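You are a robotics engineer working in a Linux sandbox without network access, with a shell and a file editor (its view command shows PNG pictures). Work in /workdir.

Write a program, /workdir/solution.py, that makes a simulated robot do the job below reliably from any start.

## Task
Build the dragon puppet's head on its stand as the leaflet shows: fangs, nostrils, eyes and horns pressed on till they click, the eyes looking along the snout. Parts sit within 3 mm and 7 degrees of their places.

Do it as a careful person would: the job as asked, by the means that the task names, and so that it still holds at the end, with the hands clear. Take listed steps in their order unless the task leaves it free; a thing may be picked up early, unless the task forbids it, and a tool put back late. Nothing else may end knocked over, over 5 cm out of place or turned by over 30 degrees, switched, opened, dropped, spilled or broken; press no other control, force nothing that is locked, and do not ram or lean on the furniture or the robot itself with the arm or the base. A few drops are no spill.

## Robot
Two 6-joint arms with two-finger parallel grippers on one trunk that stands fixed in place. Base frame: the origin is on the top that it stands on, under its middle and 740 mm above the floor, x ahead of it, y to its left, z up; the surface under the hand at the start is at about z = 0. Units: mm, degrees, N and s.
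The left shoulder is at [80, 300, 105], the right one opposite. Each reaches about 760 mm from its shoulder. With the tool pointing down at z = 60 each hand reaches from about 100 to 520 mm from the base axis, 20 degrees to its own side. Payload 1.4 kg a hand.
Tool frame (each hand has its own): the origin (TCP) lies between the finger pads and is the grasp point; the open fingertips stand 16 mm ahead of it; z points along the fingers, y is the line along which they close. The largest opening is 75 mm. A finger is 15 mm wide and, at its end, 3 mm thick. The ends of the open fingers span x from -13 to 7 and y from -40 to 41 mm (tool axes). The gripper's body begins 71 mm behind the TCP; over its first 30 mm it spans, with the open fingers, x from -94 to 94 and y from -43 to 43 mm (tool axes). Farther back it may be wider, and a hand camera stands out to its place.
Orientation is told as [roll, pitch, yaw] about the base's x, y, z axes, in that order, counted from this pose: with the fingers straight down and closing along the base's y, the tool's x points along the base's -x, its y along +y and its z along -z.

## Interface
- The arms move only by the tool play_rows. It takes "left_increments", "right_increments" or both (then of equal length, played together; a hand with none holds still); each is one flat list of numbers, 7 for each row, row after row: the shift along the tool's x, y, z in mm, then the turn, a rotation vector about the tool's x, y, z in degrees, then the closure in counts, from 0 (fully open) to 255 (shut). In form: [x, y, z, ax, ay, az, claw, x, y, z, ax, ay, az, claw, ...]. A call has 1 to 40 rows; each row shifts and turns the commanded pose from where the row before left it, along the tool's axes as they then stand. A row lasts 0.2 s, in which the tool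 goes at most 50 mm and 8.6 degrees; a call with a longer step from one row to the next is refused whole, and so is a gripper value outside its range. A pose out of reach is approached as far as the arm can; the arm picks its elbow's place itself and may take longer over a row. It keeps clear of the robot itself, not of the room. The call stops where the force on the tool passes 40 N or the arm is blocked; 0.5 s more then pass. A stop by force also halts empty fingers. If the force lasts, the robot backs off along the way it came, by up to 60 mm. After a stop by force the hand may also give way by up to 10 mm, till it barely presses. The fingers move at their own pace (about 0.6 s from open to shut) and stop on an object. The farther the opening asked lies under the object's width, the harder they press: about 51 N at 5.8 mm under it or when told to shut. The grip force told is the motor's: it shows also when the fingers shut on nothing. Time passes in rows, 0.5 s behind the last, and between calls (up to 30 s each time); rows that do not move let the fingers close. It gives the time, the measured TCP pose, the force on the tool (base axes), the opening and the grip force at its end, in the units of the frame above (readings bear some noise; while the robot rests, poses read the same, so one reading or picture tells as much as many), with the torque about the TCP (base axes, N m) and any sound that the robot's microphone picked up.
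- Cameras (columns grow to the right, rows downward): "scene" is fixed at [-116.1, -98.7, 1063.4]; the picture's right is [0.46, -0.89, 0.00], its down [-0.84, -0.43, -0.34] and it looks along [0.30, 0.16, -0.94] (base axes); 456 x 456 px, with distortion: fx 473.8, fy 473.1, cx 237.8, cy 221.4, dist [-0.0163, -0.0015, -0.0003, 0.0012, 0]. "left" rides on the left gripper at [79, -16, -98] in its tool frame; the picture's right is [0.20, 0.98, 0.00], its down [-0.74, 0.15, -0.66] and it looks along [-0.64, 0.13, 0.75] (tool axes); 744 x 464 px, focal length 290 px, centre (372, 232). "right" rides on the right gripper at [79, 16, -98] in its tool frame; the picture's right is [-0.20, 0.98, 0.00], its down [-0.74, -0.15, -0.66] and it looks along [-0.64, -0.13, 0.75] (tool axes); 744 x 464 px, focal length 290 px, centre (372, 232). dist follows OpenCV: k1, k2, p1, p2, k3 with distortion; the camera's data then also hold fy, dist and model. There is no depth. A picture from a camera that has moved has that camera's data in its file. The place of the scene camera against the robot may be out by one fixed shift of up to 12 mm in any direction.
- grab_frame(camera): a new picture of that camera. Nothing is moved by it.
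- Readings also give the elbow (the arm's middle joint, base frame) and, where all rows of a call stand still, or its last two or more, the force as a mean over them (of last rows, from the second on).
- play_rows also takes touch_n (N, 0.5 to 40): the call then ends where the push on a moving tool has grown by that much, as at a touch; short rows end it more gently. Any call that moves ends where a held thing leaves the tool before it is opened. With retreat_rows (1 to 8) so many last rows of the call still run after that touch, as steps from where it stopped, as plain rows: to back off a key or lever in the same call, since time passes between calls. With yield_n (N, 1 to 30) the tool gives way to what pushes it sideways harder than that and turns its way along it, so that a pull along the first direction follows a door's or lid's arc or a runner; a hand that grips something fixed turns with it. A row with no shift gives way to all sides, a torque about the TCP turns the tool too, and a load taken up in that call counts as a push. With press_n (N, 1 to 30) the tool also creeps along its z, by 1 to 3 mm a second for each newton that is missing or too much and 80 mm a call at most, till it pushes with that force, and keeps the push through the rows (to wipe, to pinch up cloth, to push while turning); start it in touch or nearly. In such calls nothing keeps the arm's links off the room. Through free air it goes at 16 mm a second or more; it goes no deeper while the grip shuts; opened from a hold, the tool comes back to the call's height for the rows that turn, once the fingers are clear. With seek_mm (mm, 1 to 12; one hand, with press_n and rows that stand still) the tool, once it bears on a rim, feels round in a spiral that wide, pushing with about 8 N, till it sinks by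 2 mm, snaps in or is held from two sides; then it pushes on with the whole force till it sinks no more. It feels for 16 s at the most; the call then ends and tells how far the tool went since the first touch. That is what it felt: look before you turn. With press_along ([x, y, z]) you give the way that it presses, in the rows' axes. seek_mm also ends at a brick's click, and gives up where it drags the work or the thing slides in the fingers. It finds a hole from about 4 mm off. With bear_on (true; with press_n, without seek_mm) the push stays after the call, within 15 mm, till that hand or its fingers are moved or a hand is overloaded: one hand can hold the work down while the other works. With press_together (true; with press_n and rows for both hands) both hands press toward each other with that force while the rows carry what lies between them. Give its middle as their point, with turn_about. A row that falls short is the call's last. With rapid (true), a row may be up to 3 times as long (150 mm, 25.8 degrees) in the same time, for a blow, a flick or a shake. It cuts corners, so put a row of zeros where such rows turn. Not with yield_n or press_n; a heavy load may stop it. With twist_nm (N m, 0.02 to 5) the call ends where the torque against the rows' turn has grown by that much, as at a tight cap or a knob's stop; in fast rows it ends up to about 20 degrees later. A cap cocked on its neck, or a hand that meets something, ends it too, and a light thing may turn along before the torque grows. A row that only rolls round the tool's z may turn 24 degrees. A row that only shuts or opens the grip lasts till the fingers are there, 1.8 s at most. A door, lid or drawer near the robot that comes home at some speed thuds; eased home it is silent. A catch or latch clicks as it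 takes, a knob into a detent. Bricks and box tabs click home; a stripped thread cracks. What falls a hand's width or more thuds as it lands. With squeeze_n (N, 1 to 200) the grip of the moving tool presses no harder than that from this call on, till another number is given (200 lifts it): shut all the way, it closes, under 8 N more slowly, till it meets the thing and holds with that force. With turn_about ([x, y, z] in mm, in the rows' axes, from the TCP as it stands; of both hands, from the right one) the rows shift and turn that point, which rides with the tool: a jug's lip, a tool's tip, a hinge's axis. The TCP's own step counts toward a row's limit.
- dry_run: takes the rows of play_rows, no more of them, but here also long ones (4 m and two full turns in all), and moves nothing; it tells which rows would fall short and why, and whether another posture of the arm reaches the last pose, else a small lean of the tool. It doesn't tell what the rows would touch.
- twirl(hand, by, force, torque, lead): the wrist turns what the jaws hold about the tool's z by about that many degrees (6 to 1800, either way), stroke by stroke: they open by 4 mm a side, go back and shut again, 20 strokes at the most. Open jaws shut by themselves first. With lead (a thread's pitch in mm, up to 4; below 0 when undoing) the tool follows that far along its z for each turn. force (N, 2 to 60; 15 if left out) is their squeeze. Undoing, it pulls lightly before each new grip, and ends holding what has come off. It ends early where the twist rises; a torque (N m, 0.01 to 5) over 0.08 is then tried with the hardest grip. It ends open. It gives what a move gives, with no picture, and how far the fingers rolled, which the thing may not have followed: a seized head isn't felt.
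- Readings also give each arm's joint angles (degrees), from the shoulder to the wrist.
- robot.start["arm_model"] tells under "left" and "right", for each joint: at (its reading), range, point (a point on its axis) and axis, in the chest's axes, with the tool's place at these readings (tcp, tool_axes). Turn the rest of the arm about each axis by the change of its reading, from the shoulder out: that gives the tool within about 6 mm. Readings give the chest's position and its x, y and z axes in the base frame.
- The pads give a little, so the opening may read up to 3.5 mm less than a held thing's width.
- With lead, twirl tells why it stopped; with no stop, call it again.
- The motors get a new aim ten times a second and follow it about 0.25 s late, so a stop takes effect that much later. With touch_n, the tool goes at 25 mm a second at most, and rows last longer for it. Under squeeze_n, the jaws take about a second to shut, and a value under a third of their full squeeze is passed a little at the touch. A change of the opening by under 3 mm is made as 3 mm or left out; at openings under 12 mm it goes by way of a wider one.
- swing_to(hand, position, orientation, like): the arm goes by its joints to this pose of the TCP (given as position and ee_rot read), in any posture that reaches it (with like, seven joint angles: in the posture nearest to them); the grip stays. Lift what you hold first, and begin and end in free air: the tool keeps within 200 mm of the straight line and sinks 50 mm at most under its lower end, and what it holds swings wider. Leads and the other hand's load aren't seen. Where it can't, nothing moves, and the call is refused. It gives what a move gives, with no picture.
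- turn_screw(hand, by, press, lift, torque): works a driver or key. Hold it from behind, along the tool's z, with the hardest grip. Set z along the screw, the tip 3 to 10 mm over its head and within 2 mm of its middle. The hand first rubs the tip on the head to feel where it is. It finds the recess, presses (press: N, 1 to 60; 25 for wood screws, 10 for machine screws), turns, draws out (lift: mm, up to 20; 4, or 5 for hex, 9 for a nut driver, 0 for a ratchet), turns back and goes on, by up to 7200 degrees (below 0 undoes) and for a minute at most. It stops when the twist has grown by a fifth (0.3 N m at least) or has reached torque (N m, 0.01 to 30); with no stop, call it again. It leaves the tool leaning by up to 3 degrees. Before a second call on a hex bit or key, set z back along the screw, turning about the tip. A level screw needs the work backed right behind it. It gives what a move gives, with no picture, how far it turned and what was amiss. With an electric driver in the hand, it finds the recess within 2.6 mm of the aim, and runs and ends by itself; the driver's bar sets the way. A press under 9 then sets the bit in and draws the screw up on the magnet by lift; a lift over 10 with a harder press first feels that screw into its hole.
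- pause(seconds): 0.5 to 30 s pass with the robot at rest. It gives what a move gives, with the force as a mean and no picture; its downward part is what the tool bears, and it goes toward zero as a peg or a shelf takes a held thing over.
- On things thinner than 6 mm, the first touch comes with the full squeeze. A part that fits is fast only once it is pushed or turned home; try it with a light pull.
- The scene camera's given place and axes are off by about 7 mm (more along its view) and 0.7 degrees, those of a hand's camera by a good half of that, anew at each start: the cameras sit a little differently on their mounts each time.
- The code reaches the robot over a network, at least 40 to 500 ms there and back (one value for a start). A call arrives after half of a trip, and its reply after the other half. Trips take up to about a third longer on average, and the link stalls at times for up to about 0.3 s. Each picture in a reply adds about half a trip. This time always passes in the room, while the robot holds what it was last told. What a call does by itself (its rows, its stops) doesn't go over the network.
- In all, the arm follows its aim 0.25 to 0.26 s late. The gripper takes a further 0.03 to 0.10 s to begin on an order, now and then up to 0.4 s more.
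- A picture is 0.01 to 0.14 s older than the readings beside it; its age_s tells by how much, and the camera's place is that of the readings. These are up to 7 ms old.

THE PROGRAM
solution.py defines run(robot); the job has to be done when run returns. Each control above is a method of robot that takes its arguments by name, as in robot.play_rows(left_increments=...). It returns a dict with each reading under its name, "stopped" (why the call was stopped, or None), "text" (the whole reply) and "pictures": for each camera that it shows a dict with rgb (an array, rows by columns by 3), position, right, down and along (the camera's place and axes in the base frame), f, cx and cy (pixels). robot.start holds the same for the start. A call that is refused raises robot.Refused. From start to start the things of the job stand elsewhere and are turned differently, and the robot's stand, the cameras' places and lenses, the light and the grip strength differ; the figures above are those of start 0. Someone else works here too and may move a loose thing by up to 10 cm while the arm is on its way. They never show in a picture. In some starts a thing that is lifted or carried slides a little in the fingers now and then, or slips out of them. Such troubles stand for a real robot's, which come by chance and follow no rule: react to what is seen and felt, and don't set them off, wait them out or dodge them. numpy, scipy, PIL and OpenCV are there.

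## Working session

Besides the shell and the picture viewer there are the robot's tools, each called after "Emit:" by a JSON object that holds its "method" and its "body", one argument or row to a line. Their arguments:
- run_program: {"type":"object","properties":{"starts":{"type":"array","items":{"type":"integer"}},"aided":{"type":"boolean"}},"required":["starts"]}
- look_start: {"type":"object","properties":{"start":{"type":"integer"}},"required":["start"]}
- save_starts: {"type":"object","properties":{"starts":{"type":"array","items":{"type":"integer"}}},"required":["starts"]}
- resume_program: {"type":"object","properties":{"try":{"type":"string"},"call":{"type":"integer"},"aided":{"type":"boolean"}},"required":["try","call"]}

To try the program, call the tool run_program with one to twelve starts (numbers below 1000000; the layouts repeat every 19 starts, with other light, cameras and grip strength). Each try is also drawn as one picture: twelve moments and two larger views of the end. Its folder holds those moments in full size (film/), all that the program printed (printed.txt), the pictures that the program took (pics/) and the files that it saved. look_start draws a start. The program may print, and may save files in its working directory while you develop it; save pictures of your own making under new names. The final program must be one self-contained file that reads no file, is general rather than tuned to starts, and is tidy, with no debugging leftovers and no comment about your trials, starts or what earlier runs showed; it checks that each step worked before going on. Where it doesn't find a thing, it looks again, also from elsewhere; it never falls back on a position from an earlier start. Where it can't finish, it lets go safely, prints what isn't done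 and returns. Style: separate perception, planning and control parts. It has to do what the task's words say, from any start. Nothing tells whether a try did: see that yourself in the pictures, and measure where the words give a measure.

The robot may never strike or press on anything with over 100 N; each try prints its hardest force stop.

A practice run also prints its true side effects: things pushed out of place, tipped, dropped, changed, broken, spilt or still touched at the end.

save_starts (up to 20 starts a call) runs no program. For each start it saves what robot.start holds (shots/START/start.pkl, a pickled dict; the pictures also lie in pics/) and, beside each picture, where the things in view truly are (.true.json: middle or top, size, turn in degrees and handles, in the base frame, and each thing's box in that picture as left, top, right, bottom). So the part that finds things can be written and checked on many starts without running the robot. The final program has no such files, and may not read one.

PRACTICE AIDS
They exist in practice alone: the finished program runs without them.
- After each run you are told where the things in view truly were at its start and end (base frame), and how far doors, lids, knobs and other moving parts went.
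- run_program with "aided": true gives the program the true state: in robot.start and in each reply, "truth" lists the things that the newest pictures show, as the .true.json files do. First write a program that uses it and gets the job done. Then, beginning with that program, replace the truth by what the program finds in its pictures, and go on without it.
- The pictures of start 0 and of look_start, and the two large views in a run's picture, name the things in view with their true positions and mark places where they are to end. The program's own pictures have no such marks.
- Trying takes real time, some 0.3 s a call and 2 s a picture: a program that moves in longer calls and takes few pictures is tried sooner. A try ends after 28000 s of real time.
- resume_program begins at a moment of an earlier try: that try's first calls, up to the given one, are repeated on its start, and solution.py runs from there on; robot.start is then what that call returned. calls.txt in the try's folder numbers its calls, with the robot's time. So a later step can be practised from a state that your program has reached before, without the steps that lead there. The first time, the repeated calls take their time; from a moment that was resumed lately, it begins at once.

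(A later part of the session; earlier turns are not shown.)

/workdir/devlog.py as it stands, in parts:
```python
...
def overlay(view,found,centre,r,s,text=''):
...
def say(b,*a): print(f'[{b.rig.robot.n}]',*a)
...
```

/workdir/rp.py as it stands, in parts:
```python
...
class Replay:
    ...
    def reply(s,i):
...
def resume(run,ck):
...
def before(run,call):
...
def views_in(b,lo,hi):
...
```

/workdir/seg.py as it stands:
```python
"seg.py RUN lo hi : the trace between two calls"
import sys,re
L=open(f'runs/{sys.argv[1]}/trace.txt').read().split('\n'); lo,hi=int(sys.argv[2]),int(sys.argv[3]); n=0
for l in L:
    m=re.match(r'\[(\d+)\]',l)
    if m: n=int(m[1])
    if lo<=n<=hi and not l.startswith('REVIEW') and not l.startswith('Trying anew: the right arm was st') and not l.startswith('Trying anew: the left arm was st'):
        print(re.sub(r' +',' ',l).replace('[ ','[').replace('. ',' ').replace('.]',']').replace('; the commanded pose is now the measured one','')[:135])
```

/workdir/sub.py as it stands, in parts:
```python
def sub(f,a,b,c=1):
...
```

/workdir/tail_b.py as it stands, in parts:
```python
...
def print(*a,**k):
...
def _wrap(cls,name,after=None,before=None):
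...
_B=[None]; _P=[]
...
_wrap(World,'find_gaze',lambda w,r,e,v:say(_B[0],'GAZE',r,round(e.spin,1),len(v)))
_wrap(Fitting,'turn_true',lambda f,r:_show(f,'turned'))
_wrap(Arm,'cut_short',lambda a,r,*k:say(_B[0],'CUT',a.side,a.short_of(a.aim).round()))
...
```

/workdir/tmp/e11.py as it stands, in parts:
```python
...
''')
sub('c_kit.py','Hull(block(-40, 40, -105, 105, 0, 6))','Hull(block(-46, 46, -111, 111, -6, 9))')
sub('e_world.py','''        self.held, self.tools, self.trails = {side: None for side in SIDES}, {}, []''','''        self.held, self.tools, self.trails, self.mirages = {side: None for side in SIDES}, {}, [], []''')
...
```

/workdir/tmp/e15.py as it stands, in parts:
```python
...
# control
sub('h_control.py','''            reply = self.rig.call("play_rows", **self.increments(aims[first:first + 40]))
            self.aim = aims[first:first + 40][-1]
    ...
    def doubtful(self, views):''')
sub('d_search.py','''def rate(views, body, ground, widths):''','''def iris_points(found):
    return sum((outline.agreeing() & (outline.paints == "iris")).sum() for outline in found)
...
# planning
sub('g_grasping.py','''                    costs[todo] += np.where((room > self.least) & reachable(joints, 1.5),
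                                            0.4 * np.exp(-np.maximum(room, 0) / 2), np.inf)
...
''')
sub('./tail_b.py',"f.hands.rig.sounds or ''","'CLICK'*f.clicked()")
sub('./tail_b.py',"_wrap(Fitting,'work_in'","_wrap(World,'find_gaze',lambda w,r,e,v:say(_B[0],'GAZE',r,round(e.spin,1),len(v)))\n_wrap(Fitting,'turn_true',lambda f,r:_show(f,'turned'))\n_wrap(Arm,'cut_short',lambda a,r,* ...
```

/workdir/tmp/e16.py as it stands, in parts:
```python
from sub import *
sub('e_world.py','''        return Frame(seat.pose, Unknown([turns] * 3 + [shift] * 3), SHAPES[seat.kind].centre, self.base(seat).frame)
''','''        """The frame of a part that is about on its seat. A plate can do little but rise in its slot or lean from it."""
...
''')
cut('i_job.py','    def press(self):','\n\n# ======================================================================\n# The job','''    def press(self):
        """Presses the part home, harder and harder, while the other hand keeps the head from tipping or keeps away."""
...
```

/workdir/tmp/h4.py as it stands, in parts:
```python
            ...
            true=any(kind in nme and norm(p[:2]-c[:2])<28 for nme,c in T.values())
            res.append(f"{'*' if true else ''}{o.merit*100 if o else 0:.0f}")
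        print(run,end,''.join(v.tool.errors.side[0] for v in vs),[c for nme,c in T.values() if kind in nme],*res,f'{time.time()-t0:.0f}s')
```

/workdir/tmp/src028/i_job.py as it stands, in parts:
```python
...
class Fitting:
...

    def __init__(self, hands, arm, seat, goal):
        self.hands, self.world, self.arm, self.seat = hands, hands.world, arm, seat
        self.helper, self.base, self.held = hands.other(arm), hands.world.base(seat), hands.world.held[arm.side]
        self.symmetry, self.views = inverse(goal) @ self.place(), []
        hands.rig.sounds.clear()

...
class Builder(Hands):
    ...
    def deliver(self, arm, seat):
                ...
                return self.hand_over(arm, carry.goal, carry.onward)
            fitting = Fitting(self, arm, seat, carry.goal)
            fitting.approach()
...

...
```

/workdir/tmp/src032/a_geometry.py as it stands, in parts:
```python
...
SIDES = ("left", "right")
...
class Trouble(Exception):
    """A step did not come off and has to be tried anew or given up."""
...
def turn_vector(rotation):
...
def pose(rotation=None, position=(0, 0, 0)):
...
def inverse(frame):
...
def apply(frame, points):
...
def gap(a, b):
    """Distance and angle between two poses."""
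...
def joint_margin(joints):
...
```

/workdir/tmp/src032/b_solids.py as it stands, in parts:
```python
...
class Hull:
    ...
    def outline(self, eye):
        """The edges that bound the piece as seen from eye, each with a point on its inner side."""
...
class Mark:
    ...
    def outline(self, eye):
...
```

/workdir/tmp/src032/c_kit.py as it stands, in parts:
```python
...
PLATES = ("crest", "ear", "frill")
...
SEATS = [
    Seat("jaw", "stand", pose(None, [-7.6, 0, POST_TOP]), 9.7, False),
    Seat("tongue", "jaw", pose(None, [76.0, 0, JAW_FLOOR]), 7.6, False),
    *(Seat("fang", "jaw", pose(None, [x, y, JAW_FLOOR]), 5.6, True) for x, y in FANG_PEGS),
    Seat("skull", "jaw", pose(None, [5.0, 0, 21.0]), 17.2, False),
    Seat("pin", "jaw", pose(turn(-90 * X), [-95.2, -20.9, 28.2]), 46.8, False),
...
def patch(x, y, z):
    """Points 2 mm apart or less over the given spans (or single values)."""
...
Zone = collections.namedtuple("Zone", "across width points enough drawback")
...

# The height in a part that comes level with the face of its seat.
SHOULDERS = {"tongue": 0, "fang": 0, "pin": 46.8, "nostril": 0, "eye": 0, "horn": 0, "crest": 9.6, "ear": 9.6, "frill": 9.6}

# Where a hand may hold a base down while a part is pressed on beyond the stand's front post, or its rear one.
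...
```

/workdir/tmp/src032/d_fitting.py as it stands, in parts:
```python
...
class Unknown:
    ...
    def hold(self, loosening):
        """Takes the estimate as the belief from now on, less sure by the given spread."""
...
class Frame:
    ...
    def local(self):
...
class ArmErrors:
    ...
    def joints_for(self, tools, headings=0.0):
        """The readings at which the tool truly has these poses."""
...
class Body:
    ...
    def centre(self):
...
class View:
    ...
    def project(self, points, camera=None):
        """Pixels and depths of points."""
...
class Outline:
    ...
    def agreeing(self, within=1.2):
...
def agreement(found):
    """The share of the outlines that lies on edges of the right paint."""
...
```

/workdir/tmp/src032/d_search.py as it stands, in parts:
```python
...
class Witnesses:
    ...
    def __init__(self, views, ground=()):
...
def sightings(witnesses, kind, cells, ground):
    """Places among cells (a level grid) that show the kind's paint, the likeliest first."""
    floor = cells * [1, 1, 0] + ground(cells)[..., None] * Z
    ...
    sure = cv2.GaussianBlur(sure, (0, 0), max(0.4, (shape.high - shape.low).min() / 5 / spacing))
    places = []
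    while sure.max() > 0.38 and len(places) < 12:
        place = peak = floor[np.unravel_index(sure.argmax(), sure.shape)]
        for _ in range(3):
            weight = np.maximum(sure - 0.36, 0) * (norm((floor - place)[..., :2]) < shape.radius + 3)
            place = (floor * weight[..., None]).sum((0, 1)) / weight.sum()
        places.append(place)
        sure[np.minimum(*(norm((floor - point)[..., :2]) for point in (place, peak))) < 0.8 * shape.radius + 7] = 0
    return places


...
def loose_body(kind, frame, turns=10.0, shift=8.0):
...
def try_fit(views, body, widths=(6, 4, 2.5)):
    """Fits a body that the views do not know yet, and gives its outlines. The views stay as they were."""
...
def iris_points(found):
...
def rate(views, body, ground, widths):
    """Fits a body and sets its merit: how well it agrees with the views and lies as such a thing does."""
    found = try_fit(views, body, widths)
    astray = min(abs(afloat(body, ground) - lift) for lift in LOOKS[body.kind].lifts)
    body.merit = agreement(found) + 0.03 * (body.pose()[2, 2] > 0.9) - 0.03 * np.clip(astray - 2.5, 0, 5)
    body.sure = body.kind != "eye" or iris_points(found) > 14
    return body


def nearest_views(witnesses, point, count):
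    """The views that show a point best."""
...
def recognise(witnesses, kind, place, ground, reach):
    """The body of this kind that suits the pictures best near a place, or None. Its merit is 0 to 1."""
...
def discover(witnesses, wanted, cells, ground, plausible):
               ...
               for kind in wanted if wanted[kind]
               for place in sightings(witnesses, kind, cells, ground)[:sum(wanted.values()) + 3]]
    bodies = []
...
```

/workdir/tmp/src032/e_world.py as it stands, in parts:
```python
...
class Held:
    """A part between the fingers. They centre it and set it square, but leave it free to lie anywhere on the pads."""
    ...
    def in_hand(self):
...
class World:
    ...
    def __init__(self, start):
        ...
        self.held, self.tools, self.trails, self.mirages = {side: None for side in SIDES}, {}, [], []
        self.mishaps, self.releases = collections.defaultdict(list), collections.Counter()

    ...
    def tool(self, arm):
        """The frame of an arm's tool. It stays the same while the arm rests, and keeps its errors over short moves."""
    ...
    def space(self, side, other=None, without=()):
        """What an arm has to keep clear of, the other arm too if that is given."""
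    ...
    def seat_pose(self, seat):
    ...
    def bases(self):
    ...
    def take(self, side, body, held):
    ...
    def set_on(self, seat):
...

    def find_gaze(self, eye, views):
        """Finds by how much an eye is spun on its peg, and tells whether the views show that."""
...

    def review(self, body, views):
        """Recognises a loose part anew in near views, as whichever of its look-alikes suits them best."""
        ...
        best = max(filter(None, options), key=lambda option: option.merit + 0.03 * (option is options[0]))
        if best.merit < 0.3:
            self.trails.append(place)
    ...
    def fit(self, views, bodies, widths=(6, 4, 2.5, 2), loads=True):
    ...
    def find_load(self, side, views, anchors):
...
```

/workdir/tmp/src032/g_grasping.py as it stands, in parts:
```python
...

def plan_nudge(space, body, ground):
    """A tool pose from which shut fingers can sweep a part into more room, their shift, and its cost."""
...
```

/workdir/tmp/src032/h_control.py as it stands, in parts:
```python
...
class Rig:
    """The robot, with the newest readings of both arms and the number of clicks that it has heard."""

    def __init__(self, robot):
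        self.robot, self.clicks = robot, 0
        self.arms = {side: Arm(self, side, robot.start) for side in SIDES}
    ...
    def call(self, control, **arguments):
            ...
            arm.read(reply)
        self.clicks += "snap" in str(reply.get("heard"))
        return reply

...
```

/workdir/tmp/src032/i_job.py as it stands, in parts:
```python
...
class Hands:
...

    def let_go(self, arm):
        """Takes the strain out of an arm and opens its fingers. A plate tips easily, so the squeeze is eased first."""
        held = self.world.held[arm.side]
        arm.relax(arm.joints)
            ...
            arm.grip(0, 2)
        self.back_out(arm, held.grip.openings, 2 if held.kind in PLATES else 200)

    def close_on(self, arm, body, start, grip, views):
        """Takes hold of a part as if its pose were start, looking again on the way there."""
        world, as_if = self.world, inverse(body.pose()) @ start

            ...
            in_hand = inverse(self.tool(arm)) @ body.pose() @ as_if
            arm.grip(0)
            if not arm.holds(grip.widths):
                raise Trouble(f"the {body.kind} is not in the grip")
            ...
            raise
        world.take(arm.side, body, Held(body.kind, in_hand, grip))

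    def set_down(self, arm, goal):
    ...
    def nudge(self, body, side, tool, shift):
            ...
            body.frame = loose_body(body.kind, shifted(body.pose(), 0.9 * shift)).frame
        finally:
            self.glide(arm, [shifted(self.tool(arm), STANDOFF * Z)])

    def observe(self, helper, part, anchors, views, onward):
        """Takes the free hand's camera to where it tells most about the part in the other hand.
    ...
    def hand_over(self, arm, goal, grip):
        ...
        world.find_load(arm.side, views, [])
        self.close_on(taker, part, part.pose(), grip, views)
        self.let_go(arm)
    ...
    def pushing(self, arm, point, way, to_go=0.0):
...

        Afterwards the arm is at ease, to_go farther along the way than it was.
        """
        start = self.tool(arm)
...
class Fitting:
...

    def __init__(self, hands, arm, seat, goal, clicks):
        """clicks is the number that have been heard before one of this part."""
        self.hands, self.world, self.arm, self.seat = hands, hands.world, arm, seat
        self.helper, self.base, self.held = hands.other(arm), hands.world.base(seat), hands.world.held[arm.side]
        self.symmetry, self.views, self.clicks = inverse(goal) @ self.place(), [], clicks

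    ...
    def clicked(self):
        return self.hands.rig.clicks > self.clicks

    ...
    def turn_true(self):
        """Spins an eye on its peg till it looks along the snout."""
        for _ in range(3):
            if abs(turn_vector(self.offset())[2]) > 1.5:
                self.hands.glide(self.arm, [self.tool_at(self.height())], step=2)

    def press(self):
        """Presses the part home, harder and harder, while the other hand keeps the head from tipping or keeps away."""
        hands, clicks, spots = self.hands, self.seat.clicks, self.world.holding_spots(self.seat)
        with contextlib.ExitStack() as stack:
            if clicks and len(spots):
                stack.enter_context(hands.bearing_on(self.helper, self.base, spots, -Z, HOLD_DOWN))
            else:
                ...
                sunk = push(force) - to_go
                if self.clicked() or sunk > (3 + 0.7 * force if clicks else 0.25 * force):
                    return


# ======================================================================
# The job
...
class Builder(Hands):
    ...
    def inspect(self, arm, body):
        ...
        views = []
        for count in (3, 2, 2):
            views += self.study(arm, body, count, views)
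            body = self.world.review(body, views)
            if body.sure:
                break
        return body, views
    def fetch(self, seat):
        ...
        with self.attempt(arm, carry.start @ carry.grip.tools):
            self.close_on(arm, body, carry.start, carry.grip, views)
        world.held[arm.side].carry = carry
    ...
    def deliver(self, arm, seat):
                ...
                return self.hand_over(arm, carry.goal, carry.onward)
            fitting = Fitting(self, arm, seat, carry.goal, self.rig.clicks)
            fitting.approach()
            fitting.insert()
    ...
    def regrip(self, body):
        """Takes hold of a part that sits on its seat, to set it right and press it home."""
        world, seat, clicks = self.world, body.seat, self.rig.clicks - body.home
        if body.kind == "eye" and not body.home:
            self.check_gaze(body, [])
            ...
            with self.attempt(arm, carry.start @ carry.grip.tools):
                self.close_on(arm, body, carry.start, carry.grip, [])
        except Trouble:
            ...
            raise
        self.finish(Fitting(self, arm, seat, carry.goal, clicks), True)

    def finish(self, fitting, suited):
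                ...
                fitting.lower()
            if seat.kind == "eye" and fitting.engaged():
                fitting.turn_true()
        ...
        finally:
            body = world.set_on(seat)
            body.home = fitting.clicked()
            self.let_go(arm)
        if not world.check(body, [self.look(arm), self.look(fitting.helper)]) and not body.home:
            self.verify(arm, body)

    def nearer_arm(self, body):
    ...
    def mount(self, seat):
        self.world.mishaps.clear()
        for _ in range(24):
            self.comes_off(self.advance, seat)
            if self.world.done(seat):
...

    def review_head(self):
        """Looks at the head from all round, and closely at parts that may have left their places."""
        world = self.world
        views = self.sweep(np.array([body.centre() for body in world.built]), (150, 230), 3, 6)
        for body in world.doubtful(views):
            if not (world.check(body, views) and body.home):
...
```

View /workdir/tmp/a.png

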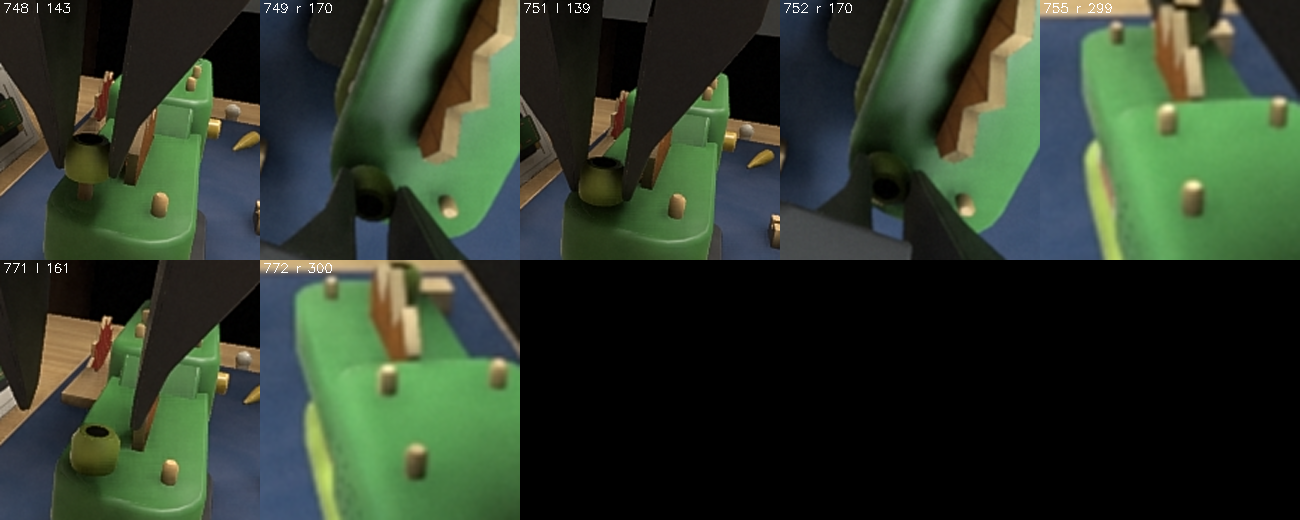

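```bash
cd /workdir && export OMP_NUM_THREADS=1 OPENBLAS_NUM_THREADS=1; ls runs/032_start21/ck_* | awk -F'ck_' '{print $2}' | sort -n | awk '$1+0>940 && $1+0<1400' | tr '\n' ' '; cat > tmp/h5.py <<'E'
from rp import *
ims=[]
for run,lo,hi,P,kind in (('032_start21',966,978,(109,-88),'eye'),('032_start21',1162,1169,(109,-88),'eye'),('032_start21',1348,1354,(109,-88),'eye'),('032_start4',1142,1200,(114,-45),'eye')):
    b=before(run,lo); w=b.world; w.loose=[x for x in w.loose if x.kind!=kind]; vs=views_in(b,lo,hi); W=w.witnesses(vs)
    o=recognise(W,kind,np.r_[P,0.],w.ground,12)
    if o is None: o=loose_body('eye',pose(None,np.r_[P,0.])); o.merit=-1
    near=nearest_views(W,o.centre(),6); f=try_fit(near,o,(3,2))
    print(run,len(vs),round(o.merit,2),iris_points(f),[round(float(agreement([x])),2) for x in f],w.gains['left'],w.gains['right'])
    for x in f: ims.append(overlay(x.view,f,x.view.project(o.centre())[0],40,300,f'{lo} {x.view.tool.errors.side[0]} {agreement([x]):.2f}'))
ims+=[0*ims[0]]*(-len(ims)%5); cv2.imwrite('tmp/a.png',np.vstack([np.hstack(ims[k:k+5]) for k in range(0,len(ims),5)]))
E
PYTHONPATH=.:$PYTHONPATH python3 tmp/h5.py
```

```text
959_s11.bin 967_s11.bin 975_s11.bin 1001_s11.bin 1022_s11.bin 1048_s11.bin 1072_s12.bin 1168_s12.bin 1374_s12.bin 032_start21 3 0.25 6 [0.13, 0.35] [0.98 0.99 1.03] [0.98 1.01 1.01]
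032_start21 3 -1 0 [] [0.98 0.99 1.03] [0.98 1.01 1.01]
032_start21 3 0.34 55 [0.35, 0.14, 0.38] [0.98 0.99 1.03] [0.98 1.01 1.01]
032_start4 28 0.37 35 [0.4, 0.3, 0.33, 0.3] [1.   0.99 1.01] [1.02 0.96 1.02]
```

View /workdir/tmp/a.png

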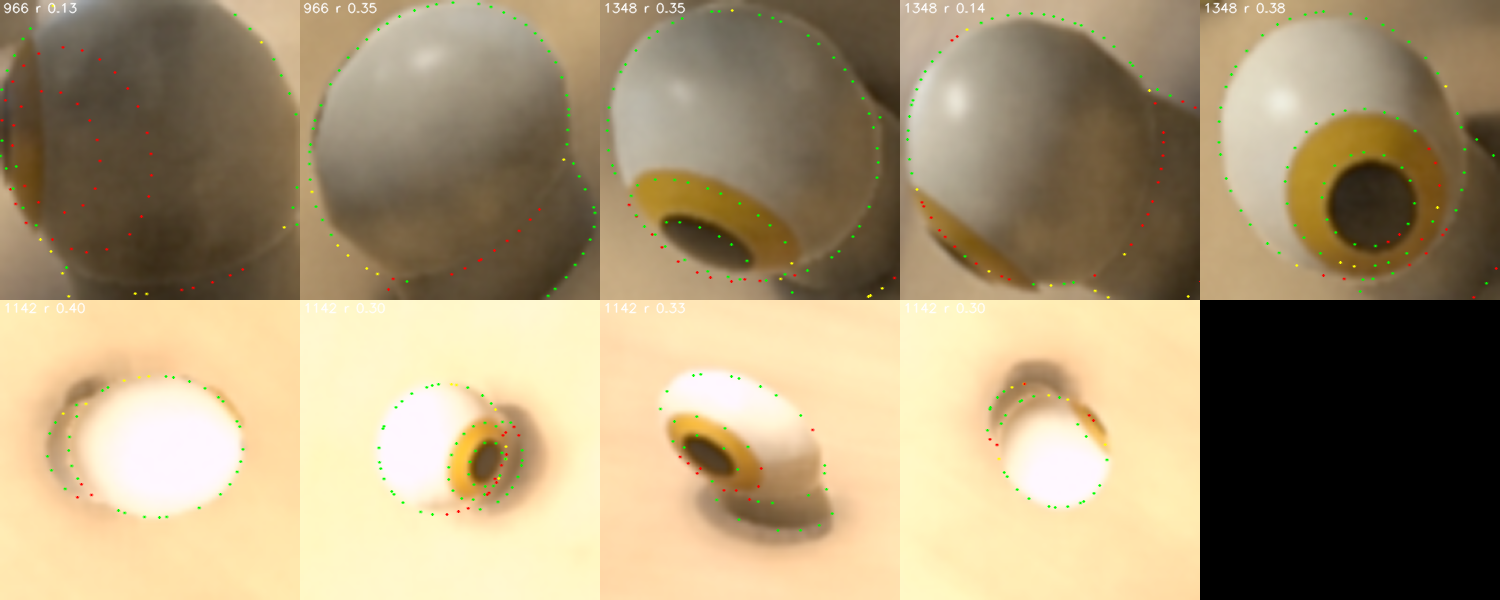

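```bash
cd /workdir && export OMP_NUM_THREADS=1 OPENBLAS_NUM_THREADS=1; python3 - <<'E'
s=open('tmp/h4.py').read()
s=s.replace("""res.append(f"{'*' if true else ''}{o.merit*100 if o else 0:.0f}")""","""f=try_fit(nearest_views(W,o.centre(),7),o,(2.5,)) if o else []
            sh=sum(x.agreeing().sum() for x in f)/(2+sum(len(x.trust) for x in f))
            res.append(f"{'*' if true else ''}{o.merit*100 if o else 0:.0f}/{sh*100:.0f}/{len(f)}v{iris_points(f)}")""")
s=s.replace("''.join(v.tool.errors.side[0] for v in vs),[c for nme,c in T.values() if kind in nme],","")
open('tmp/h4.py','w').write(s)
E
PYTHONPATH=.:$PYTHONPATH python3 tmp/h4.py 032_start{4,21}; cat runs/032_start*/trace.txt runs/030_start*/trace.txt | grep "REVIEW \(fang\|eye\)" | sed 's/REVIEW //' | awk '{m=0; for(i=1;i<=NF;i++){v=$i; sub(/^[a-z]*/,"",v); v=v+0; if(v>m)m=v}; printf "%d\n", m/5}' | sort -n | uniq -c | awk '{printf "%d:%d ", $2*5,$1}'
```

```text
032_start4 1200 28/35/6v0 23/35/5v0 15/28/3v0 17/31/4v0 32/37/6v0 *37/70/4v30 19/31/6v0 22/29/5v0 27/38/6v0 14/22/3v0 9/17/3v0 15/28/3v0 13s
032_start4 1290 30/41/7v0 19/29/5v0 13/20/7v0 15/16/7v0 14/28/4v0 13/23/6v0 *39/69/6v42 16/31/4v0 18/27/6v0 0/0/0v0 12/24/6v0 24/26/7v0 15s
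032_start4 1381 22/29/7v0 13/20/6v0 18/32/7v0 14/20/6v0 14/22/7v0 15/32/4v0 *36/68/7v19 26/39/7v0 7/15/6v0 16/30/5v0 20/27/5v0 17/33/2v0 13s
032_start21 1161 *47/72/5v6 27/27/1v0 27/0/0v0 0/0/0v0 2s
032_start21 1257 *47/79/7v10 20/38/1v0 0/0/0v0 22/0/0v0 0/0/0v0 0/0/0v0 3s
032_start21 1347 *41/75/7v9 16/14/1v0 2s
0:10 5:1 15:2 20:2 25:2 30:2 35:5 40:18 45:13 50:20 55:22 60:26 65:27 70:22 75:37 80:33 85:34 90:13 
```

```bash
cd /workdir && export OMP_NUM_THREADS=1 OPENBLAS_NUM_THREADS=1; cat > tmp/e17.py <<'E'
from sub import *
# --- search
sub('d_search.py','''"""Places among cells (a level grid) that show the kind's paint, the likeliest first."""''',
 '''"""Places among cells (a level grid) that show the kind's paint. Those that stand out most come first."""''')
sub('d_search.py','''    places = []
    while sure.max() > 0.38 and len(places) < 12:
        place = peak = floor[np.unravel_index(sure.argmax(), sure.shape)]
''','''    prominence, places = sure - cv2.GaussianBlur(sure, (0, 0), (shape.radius + 10) / spacing), []
    while sure.max() > 0.38 and len(places) < 60:
        index = np.unravel_index(sure.argmax(), sure.shape)
        place = peak = floor[index]
''')
sub('d_search.py','''        places.append(place)
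''','''        places.append((prominence[index], place))
''')
sub('d_search.py','''< 0.8 * shape.radius + 7] = 0
    return places
''','''< 0.8 * shape.radius + 7] = 0
    return [place for _, place in sorted(places, key=lambda option: -option[0])]
''')
sub('d_search.py','[:sum(wanted.values()) + 3]]','[:sum(wanted.values()) + 7]]')
sub('d_search.py','''    """Fits a body and sets its merit: how well it agrees with the views and lies as such a thing does."""
    found = try_fit(views, body, widths)
''','''    """Fits a body and sets its merit: how well it agrees with the views and lies as such a thing does.

    Faint edges will do if nearly all of the outline lies on them.
    """
    found = try_fit(views, body, widths)
    share = sum(outline.agreeing().sum() for outline in found) / (6 + sum(len(outline.trust) for outline in found))
''')
sub('d_search.py','body.merit = agreement(found) + 0.03','body.merit = max(agreement(found), share - 0.24) + 0.03')
sub('e_world.py','def review(self, body, views):','def review(self, body, views, least):')
sub('e_world.py','if best.merit < 0.3:','if best.merit < least:')
sub('i_job.py','''        for count in (3, 2, 2):
            views += self.study(arm, body, count, views)
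            body = self.world.review(body, views)
            if body.sure:
''','''        for count, least in ((3, 0.16), (2, 0.23), (2, 0.3)):
            views += self.study(arm, body, count, views)
            body = self.world.review(body, views, least)
            if body.sure and body.merit > 0.33:
''')
# --- clicks and pops
sub('h_control.py','''"""The robot, with the newest readings of both arms and the number of clicks that it has heard."""''',
 '''"""The robot, with the newest readings of both arms. clicked tells whether the part in work was last heard to click on."""''')
sub('h_control.py','self.robot, self.clicks = robot, 0','self.robot, self.clicked = robot, False')
sub('h_control.py','''        self.clicks += "snap" in str(reply.get("heard"))
''','''        heard = str(reply.get("heard"))
        self.clicked = (self.clicked or "snap" in heard) and "pop" not in heard
''')
sub('i_job.py','''    def __init__(self, hands, arm, seat, goal, clicks):
        """clicks is the number that have been heard before one of this part."""
''','''    def __init__(self, hands, arm, seat, goal):
''')
sub('i_job.py','self.symmetry, self.views, self.clicks = inverse(goal) @ self.place(), [], clicks','self.symmetry, self.views = inverse(goal) @ self.place(), []')
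sub('i_job.py','return self.hands.rig.clicks > self.clicks','return self.hands.rig.clicked')
sub('i_job.py','''            fitting = Fitting(self, arm, seat, carry.goal, self.rig.clicks)
''','''            fitting, self.rig.clicked = Fitting(self, arm, seat, carry.goal), False
''')
sub('i_job.py','''        world, seat, clicks = self.world, body.seat, self.rig.clicks - body.home
''','''        world, seat, self.rig.clicked = self.world, body.seat, body.home
''')
sub('i_job.py','Fitting(self, arm, seat, carry.goal, clicks)','Fitting(self, arm, seat, carry.goal)')
sub('i_job.py','''        Afterwards the arm is at ease, to_go farther along the way than it was.
''','''        Afterwards the arm is at ease, about to_go farther along the way than it was. It does not go back by much
        more than the push has strained it, as it would pull on a part that has slid in the fingers.
''')
sub('i_job.py','''        finally:
            arm.relax(at_ease)
''','''        finally:
            arm.relax(arm.joints)
            arm.relax(arm.joints + (at_ease - arm.joints) / max(1, *arm.short_of(at_ease) / [2.0, 0.8]))
''')
sub('i_job.py','''        """Presses the part home, harder and harder, while the other hand keeps the head from tipping or keeps away."""
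''','''        """Presses the part home, harder and harder, while the other hand keeps the head from tipping or keeps away.

        A part that twice bears the hardest push without a sound was home before.
        """
''')
sub('i_job.py','''                if self.clicked() or sunk > (3 + 0.7 * force if clicks else 0.25 * force):
                    return
''','''                if self.clicked() or sunk > (3 + 0.7 * force if clicks else 0.25 * force):
                    return
            self.world.silent_presses += 1
            hands.rig.clicked = clicks and self.world.silent_presses > 1 and to_go < 3
''')
sub('e_world.py','self.mishaps, self.releases = collections.defaultdict(list), collections.Counter()',
 'self.mishaps, self.releases, self.silent_presses = collections.defaultdict(list), collections.Counter(), 0')
sub('i_job.py','''        self.world.mishaps.clear()
''','''        self.world.mishaps.clear()
        self.world.silent_presses = 0
''')
# --- letting go, plates set upright
sub('i_job.py','''    def let_go(self, arm):
        """Takes the strain out of an arm and opens its fingers. A plate tips easily, so the squeeze is eased first."""
''','''    def let_go(self, arm, spare=np.inf):
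        """Takes the strain out of an arm and opens its fingers, by spare at most. A plate tips easily, so the squeeze is eased first."""
''')
sub('i_job.py','self.back_out(arm, held.grip.openings, 2 if held.kind in PLATES else 200)',
 'self.back_out(arm, min(held.grip.openings, held.grip.widths + spare), 2 if held.kind in PLATES else 200)')
sub('i_job.py','''            body = world.set_on(seat)
            body.home = fitting.clicked()
            self.let_go(arm)
''','''            body = world.set_on(seat)
            try:
                self.let_go(arm, 8.0 if seat.clicks else np.inf)
            finally:
                body.home = fitting.clicked()
''')
sub('i_job.py','''        """Spins an eye on its peg till it looks along the snout."""
        for _ in range(3):
            if abs(turn_vector(self.offset())[2]) > 1.5:
''','''        """Spins an eye on its peg till it looks along the snout, or sets a plate upright in its slot."""
        for _ in range(3):
            if abs(turn_vector(self.offset())[0 if self.seat.kind in PLATES else 2]) > 1.5:
''')
sub('i_job.py','if seat.kind == "eye" and fitting.engaged():','if seat.kind in ("eye",) + PLATES and fitting.engaged():')
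# --- straightening the skull
sub('i_job.py','''    def close_on(self, arm, body, start, grip, views):
        """Takes hold of a part as if its pose were start, looking again on the way there."""
''','''    def close_on(self, arm, body, start, grip, views, squeeze=200):
        """Grips a part as if its pose were start, looking again on the way there. Gives its pose in the hand."""
''')
sub('i_job.py','''            arm.grip(0)
            if not arm.holds(grip.widths):''','''            arm.grip(0, squeeze)
            if not arm.holds(grip.widths):''')
sub('i_job.py','''        world.take(arm.side, body, Held(body.kind, in_hand, grip))
''','''        return in_hand

    def take_hold(self, arm, body, start, grip, views):
        self.world.take(arm.side, body, Held(body.kind, self.close_on(arm, body, start, grip, views), grip))
''')
sub('i_job.py','self.close_on(taker, part,','self.take_hold(taker, part,')
sub('i_job.py','self.close_on(arm, body, carry.start, carry.grip, views)','self.take_hold(arm, body, carry.start, carry.grip, views)')
sub('i_job.py','self.close_on(arm, body, carry.start, carry.grip, [])','self.take_hold(arm, body, carry.start, carry.grip, [])')
sub('i_job.py','''    def review_head(self):
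        """Looks at the head from all round, and closely at parts that may have left their places."""
        world = self.world
        views = self.sweep(np.array([body.centre() for body in world.built]), (150, 230), 3, 6)
''','''    def straighten(self, skull):
        """Pinches the snout lightly where it ought to be, which swings the skull into line with the jaw."""
        goal = self.world.seat_pose(skull.seat)
        side, grip = plan_pinch(self.world, skull, goal)
        arm = self.arms[side]
        self.park(self.other(arm))
        with self.attempt(arm, goal @ grip.tools):
            self.close_on(arm, skull, goal, grip, [], 6)
            self.back_out(arm, grip.openings, 6)
        self.world.mishaps[side].append(goal @ grip.tools)

    def view_head(self):
        return self.sweep(np.array([body.centre() for body in self.world.built]), (150, 230), 3, 6)

    def review_head(self):
        """Looks at the head from all round, and closely at parts that may have left their places."""
        world, views = self.world, self.view_head()
        skull = next(body for body in world.built if body.kind == "skull")
        for allowed in (1.7, 1.9, 2.1):
            if abs(world.find_swing(skull, views)) < allowed:
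                break
            self.comes_off(self.straighten, skull)
            views = self.view_head()
''')
sub('e_world.py','''    def find_gaze(self''','''    def find_swing(self, skull, views):
        """Finds by how much (mm) the end of the snout lies aside, as the skull can swing a little on its tenon."""
        error = skull.frame.error
        error.value = error.expected = np.zeros(6)
        error.hold([1, 1, 2, 2, 2, 1])
        self.fit(views, self.bases(), (6, 4, 2.5, 2, 2))
        error.expected = error.value
        error.hold([0.5] * 6)
        return apply(inverse(skull.seat.pose) @ skull.frame.local(), np.array([105.0, 0, 28]))[1]

    def find_gaze(self''')
sub('c_kit.py','''

# The height in a part that comes level''','''SNOUT = Zone(Y, 50.4, patch((45, 100), 0, (22, 36)), 60, 0)

# The height in a part that comes level''')
sub('g_grasping.py','''def plan_nudge(space, body, ground):''','''def plan_pinch(world, skull, goal):
    """The arm and the grip that best pinch the snout of a skull that lies about at goal."""
    grips = grips_in("skull", SNOUT, 4000)
    grips = grips._replace(openings=grips.widths + 20, costs=grips.costs + 3 * (1 + grips.tools[:, 2, 2]))
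    options = []
    for side in SIDES:
        best = best_grips(grips, [Station(world.space(side, without=[skull]), goal[None], 0 * Z, 3.0)])[0]
        options += [(cost, side, chosen(best, 0)) for cost in best.costs]
    if not options:
        raise Trouble("no way to get at the snout")
    return min(options, key=lambda option: option[0])[1:]


def plan_nudge(space, body, ground):''')
sub('./tail_b.py',"_wrap(Fitting,'turn_true'","_wrap(World,'find_swing',lambda w,r,*a:say(_B[0],'SWING',round(r,1)))\n_wrap(Fitting,'turn_true'")
E
PYTHONPATH=.:$PYTHONPATH python3 tmp/e17.py && grep -n "class Unknown" -A16 src/*.py | cut -d- -f2- | cut -c1-150; grep -n "def hold" -A6 src/*.py | head -0; sed -n '/^SNOUT =/,+3p' src/c_kit.py; grep -n -B4 "^SNOUT =" src/c_kit.py | cut -c1-100
cat > tmp/h6.py <<'E'
from rp import *
import re,time
for run in sys.argv[1:]:
    tr=open(f'runs/{run}/trace.txt').read(); m=list(re.finditer(r'\[(\d+)\] SWEPT (\d+)\nFINAL',tr))[0]; end,n=int(m[1]),int(m[2])
    b=resume(run,glob.glob(f'runs/{run}/ck_*_end.bin')[0])[0]; w=b.world
    skull=next(x for x in w.built if x.kind=='skull'); goal=w.seat_pose(skull.seat); t=time.time()
    side,g=plan_pinch(w,skull,goal); T=goal@g.tools
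    print(run,side,round(g.costs,1),g.tools[:3,3].round(),T[:3,2].round(2),round(time.time()-t,1))
E
PYTHONPATH=.:$PYTHONPATH python3 tmp/h6.py 032_start{1,2,15,3,18}; PYTHONPATH=.:$PYTHONPATH python3 tmp/h4.py 032_start4
```

```text
src/d_fitting.py:7:class Unknown:
8-    """Numbers to be estimated, with what is believed of them beforehand."""
9-
10-    def __init__(self, spread, expected=0.0):
11-        spread = np.asarray(spread, float)
12-        self.weight = np.diag(spread ** -2.0)
13-        self.expected = expected + np.zeros(len(spread))
14-        self.value = self.expected.copy()
15-        self.covariance = np.diag(spread ** 2.0)
16-
17-    def hold(self, loosening):
18-        """Takes the estimate as the belief from now on, less sure by the given spread."""
19-        self.expected = self.value.copy()
20-        self.weight = np.linalg.inv(self.covariance + np.diag(np.square(loosening)))
21-
22-
23-def twists(axes, points):
SNOUT = Zone(Y, 50.4, patch((45, 100), 0, (22, 36)), 60, 0)

# The height in a part that comes level with the face of its seat.
SHOULDERS = {"tongue": 0, "fang": 0, "pin": 46.8, "nostril": 0, "eye": 0, "horn": 0, "crest": 9.6, "ear": 9.6, "frill": 9.6}
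226-    "ear": [Zone(Y, 4.0, patch((-8, 8), 0, (16, 38)), 50, 0), Zone(X, 27.8, patch(0, (-1, 1), (2
227-    "frill": [Zone(Y, 4.0, patch((-14, 14), 0, (25, 57)), 70, 0), Zone(Y, 4.0, patch((-42, 42), 
228-              Zone(X, 35.8, patch(0, (-1, 1), (1, 9)), 10, 1)],
229-}
230:SNOUT = Zone(Y, 50.4, patch((45, 100), 0, (22, 36)), 60, 0)
032_start1 left 0.5 [75.  0. 29.] [-0.01 -0.35 -0.94] 0.9
032_start2 left 0.5 [75.  0. 31.] [-0.01 -0.29 -0.96] 0.6
032_start15 left 0.6 [76.  0. 33.] [-0.01 -0.38 -0.93] 0.8
032_start3 left 0.5 [72.  0. 28.] [-0.01 -0.32 -0.95] 0.7
032_start18 left 0.6 [67.  0. 36.] [-0.01 -0.38 -0.93] 0.7
032_start4 1200 28/35/6v0 23/35/5v0 *47/70/4v30 15/28/3v0 17/31/4v0 32/37/6v0 22/29/5v0 27/38/6v0 19/31/6v0 14/22/3v0 9/17/3v0 11/27/4v0 15/28/3v0 13s
032_start4 1290 *49/69/6v42 30/41/7v0 19/29/5v0 13/20/7v0 14/28/4v0 0/0/0v0 15/16/7v0 22/0/0v0 0/0/0v0 13/23/6v0 18/27/6v0 16/31/4v0 14/28/3v0 24/26/7v0 25/32/7v0 15/18/7v0 12/24/6v0 18s
032_start4 1381 *48/68/7v19 22/29/7v0 13/20/6v0 18/32/7v0 14/22/7v0 15/32/4v0 26/39/7v0 14/20/6v0 16/30/5v0 7/15/6v0 17/33/2v0 21/34/6v0 20/27/5v0 14s
```

```bash
cd /workdir && for d in runs/027_start* runs/030_start* runs/032_start*; do awk -v d=${d#runs/} '/ (left|right) seat /{k=$2} / pressed /{ if ($0 !~ /CLICK/ && k ~ /fang|eye|horn|nostril/) {getline n; print d,k,$1,n} }' $d/trace.txt; done | cut -c1-190 | head -20; cat runs/032_start*/trace.txt | grep -A1 "pressed.*CLICK" | grep "@" | awk '{m=0; for(i=1;i<=NF;i++){v=substr($i,2)+0; if(v>m)m=v}; print int(m/4)*4}' | sort -n | uniq -c | tr '\n' ' '
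```

```text
027_start19 fang [196]      l7@99.7 l11@98.8 l16@97.6 l20@94.5 l0@98.2
027_start19 fang [278]      r12@125.5 l8@100.9 l11@98.9 l2@101.6 r1@129.1
027_start19 fang [342]      l8@104.3 l13@103.3 l16@102.4 l21@100.2 l2@103.6
027_start19 fang [462]      r13@126.4 l7@105.4 l10@104.4 l16@102.9 l1@105.2 r1@130.2
027_start19 nostril [1094]      r15@167.0 l5@145.9 l10@144.9 l17@144.0 l19@141.2 l1@149.2 r1@170.0
027_start19 nostril [1157]      r15@166.4 l8@151.7 l11@150.1 l18@148.4 l20@143.0 l2@152.3 r1@169.5
027_start19 eye [1285]      l6@167.8 l12@166.6 l15@165.6 l20@163.9 l3@168.0
027_start19 eye [1381]      l6@166.7 l10@164.9 l0@167.0
027_start19 horn [1535]      l7@165.7 l12@164.6 l17@162.5 l2@165.8
027_start19 horn [1607]      l7@167.4 l12@166.2 l17@164.1 l0@167.6
027_start21 fang [223]      l7@101.1 l14@100.5 l17@99.5 l21@98.1 l2@101.5
027_start21 fang [315]      r14@111.8 l6@100.5 l14@99.8 l18@98.3 l1@100.7 r4@116.3
027_start21 fang [416]      l7@105.2 l11@103.9 l17@102.9 l2@104.7
027_start21 fang [561]      r14@111.8 l6@102.6 l13@101.8 l17@101.2 l20@99.9 l1@102.2 r2@116.3
027_start21 nostril [864]      r14@150.7 l7@144.6 l11@142.6 l1@145.8 r4@154.7
027_start21 nostril [928]      r13@151.7 l8@141.0 l12@140.5 l16@137.8 l1@141.9 r1@155.9
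027_start21 eye [1051]      l7@166.4 l12@164.9 l1@166.3
027_start21 eye [1143]      l8@164.3 l12@162.7 l1@164.3
027_start21 horn [1419]      l6@164.3 l11@162.8 l1@164.3
027_start21 horn [1675]      l7@163.9 l12@162.7 l17@162.0 l20@159.8 l1@164.6
      1 4      12 8      36 12      42 16      22 20       3 24       1 28 
```

```bash
cd /workdir && for d in runs/030_start* runs/032_start*; do awk -v d=${d#runs/} '/ (left|right) seat /{k=$2} / pressed /{ if ($0 !~ /CLICK|True/ && k ~ /fang|eye|horn|nostril/) {getline n; print d,k,$1,n} }' $d/trace.txt; done | cut -c1-190 | awk '/^032/ || NF>10' | head -12; python3 seg.py 032_start6 640 900 | grep -v "found\|^ *[lr][0-9]" | cut -c1-120 | head -50
```

```text
030_start1 fang [298]      l7@102.5 l12@101.8 l18@100.8 l21@100.4 l26@98.1 l28@93.4 l32@92.0 l2@102.9
030_start1 fang [351]      l7@101.0 l13@99.9 l17@99.0 l21@96.4 l25@91.2 l29@90.0 l33@88.6 l1@101.0
030_start1 fang [401]      l7@102.5 l13@102.1 l17@101.2 l22@100.3 l26@98.1 l29@93.7 l33@92.4 l1@103.1
030_start1 fang [479]      l9@102.4 l12@101.7 l16@101.0 l22@100.2 l25@97.9 l27@92.6 l31@90.8 l1@101.6
030_start1 fang [576]      l8@103.9 l11@102.9 l16@102.0 l21@101.5 l25@98.5 l29@94.0 l32@92.6 l1@103.4
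030_start1 fang [635]      l8@101.2 l12@100.5 l18@99.4 l23@98.6 l25@96.4 l27@92.0 l33@90.2 l1@101.2
030_start1 fang [728]      l7@102.7 l11@101.8 l17@101.1 l21@100.3 l25@98.1 l29@92.9 l33@91.9 l2@102.9
030_start1 fang [755]      l8@101.3 l12@100.1 l17@98.7 l22@95.6 l26@91.1 l30@89.4 l34@87.8 l1@101.9
030_start24 eye [1087]      l7@161.3 l11@160.9 l11@160.9 l12@160.9 l12@160.9 l10@160.9 l12@160.9 l1@218.1
[640] pin right ground 4.5 lean 12 4 w 15.8 24.8 at [216 9 13] to [241 -157 12]
[667] pin right seat 1.6 lean 6 84 w 15.8 29.8 at [239 -157 13] to [393 -34 92]
[680] pin right ground 3.7 lean 6 11 w 15.8 29.8 at [239 -155 39] to [302 -96 12]
[694] pin right seat 1.6 lean 6 84 w 15.8 29.8 at [301 -99 12] to [393 -34 92]
[706] pin right ground 3.7 lean 6 12 w 15.8 29.8 at [302 -97 39] to [266 -249 12]
[723] pin right seat 1.6 lean 6 84 w 15.8 29.8 at [266 -245 13] to [393 -34 92]
[741] pin right ground 3.7 lean 8 15 w 15.8 29.8 at [268 -246 47] to [234 -196 12]
[755] pin right seat 1.6 lean 5 84 w 15.8 29.8 at [234 -194 13] to [393 -34 92]
[767] pin right ground 3.7 lean 6 11 w 15.8 29.8 at [233 -193 38] to [249 -301 12]
[783] pin right seat 1.6 lean 7 84 w 15.8 29.8 at [248 -303 11] to [393 -34 92]
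Trying anew: there is no room at the goal.
[796] pin right ground 4.4 lean 53 11 w 15.8 29.8 at [253 -485 314] to [139 18 3]
[810] AFRESH left
[811] pin left seat 3.4 lean 29 66 w 15.8 24.8 at [140 19 3] to [393 -34 92]
[852] aligned [-0.2 -0.5 49.5] [-0.1 -0.1 -0.3] F [-1 1 0] 
[860] lowered [-0.2 0.4 -1.6] [0 -0.2 -0.1] F [-1 1 0] 
[862] inserted [-0.5 -0.8 0.6] [-0.4 -0.1 0.1] F [-1 1 0] 
[862] worked [-0.5 -0.8 0.6] [-0.4 -0.1 0.1] F [-1 1 0] 
CHECK pin 0.77 [-0.6 -0 0.5 0.2 -0.3 -0.8] 1.2 [0.5 -0.3 0.4 -1 0.2 0.2]
[875] crest right ground 3.0 lean 1 0 w 4.0 18.0 at [412 -170 12] to [153 16 0]
```

```bash
cd /workdir && export OMP_NUM_THREADS=1 OPENBLAS_NUM_THREADS=1; cat > tmp/h7.py <<'E'
from rp import *
run='032_start6'
for c in (679,705,740,766,794):
    b=before(run,c+1); w=b.world; n=b.rig.robot.n
    side=[s for s in SIDES if w.held[s]]
    if not side: print(c,n,'none'); continue
    side=side[0]; h=w.held[side]; seat=[s for s in SEATS if s.kind=='pin'][0]
    bef=h.in_hand(); vs=views_in(b,n+1,n+1); w.find_load(side,vs,[])
    print(c,n,np.round(gap(bef,h.in_hand()),1),h.error.value.round(1),'vs meant',np.round(gap(inverse(h.grip.tools),h.in_hand()),1))
    p=CarryPlanner(w,seat,side=side); print('  direct',[round(x.cost,1) for x in p.direct()])
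    st=p.seating[side]; tools=st.places@p.grips.tools[0]; j=w.errors[side].joints_for(tools); m=joint_margin(j); k=np.nanargmax(m)
    print('  margin',np.sort(m)[-4:].round(1),j[k].round(),'clear',st.space.clearance(j[k],h.grip.openings).round(1), np.sort(st.rough_costs(p.grips)[0])[:3].round(1))
E
PYTHONPATH=.:$PYTHONPATH python3 tmp/h7.py; grep -n "^JOINT_LOW\|^JOINT_HIGH\|def joint_margin" -A3 src/a_geometry.py | head -20
```

```text
679 679 [6.2 4.8] [-0.2  4.7  0.6  1.6  0.1 -1.2] vs meant [7.3 4.9]
  direct []
  margin [-9.  -4.8 -4.8 10.9] [  25.   13.  156.  -67.   21. -102.] clear [1.6] [1.1 inf inf]
705 705 [7.2 5.7] [-0.2  5.7 -0.1  1.7  0.1 -1.2] vs meant [7.7 5.8]
  direct []
  margin [-8.2 -7.2 -4.9 10. ] [  25.   11.  155.  -59.   20. -105.] clear [1.4] [1.2 inf inf]
740 740 [11.9  9.4] [-0.1  9.3  0.5  1.7  0.4 -2.2] vs meant [11.3  9.4]
  direct []
  margin [-13.7 -10.9  -7.4   4.8] [  24.   13.  153.  -58.   15. -107.] clear [-1.3] [1.8 inf inf]
766 766 [6.1 4.7] [-0.1  4.7  0.9  0.4  0.  -1.2] vs meant [6.7 5.1]
  direct []
  margin [-9.7 -5.5 -4.9 10.4] [  25.   15.  157.  -70.   20. -101.] clear [-0.8] [1.2 inf inf]
794 795 [3.6 1.7] [ 0.   4.3  0.4  1.7  0.1 -1.1] vs meant [6.  5.4]
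  direct []
  margin [-9.4 -5.4  0.1  5. ] [ 25.  19. 158. -83.  21. -94.] clear [-7.] [4.7 inf inf]
32:JOINT_LOW = np.array([-100.0, -88.0, 33.0, -88.0, 10.0, -118.0])
33:JOINT_HIGH = np.array([100.0, 118.0, 175.0, 88.0, 170.0, 118.0])
34-STIFFNESS = np.radians([80.0, 80.0, 80.0, 10.0, 10.0, 10.0])
35-
36-
--
184:def joint_margin(joints):
185-    return np.minimum(joints - JOINT_LOW, JOINT_HIGH - joints).min(-1)
186-
187-
```

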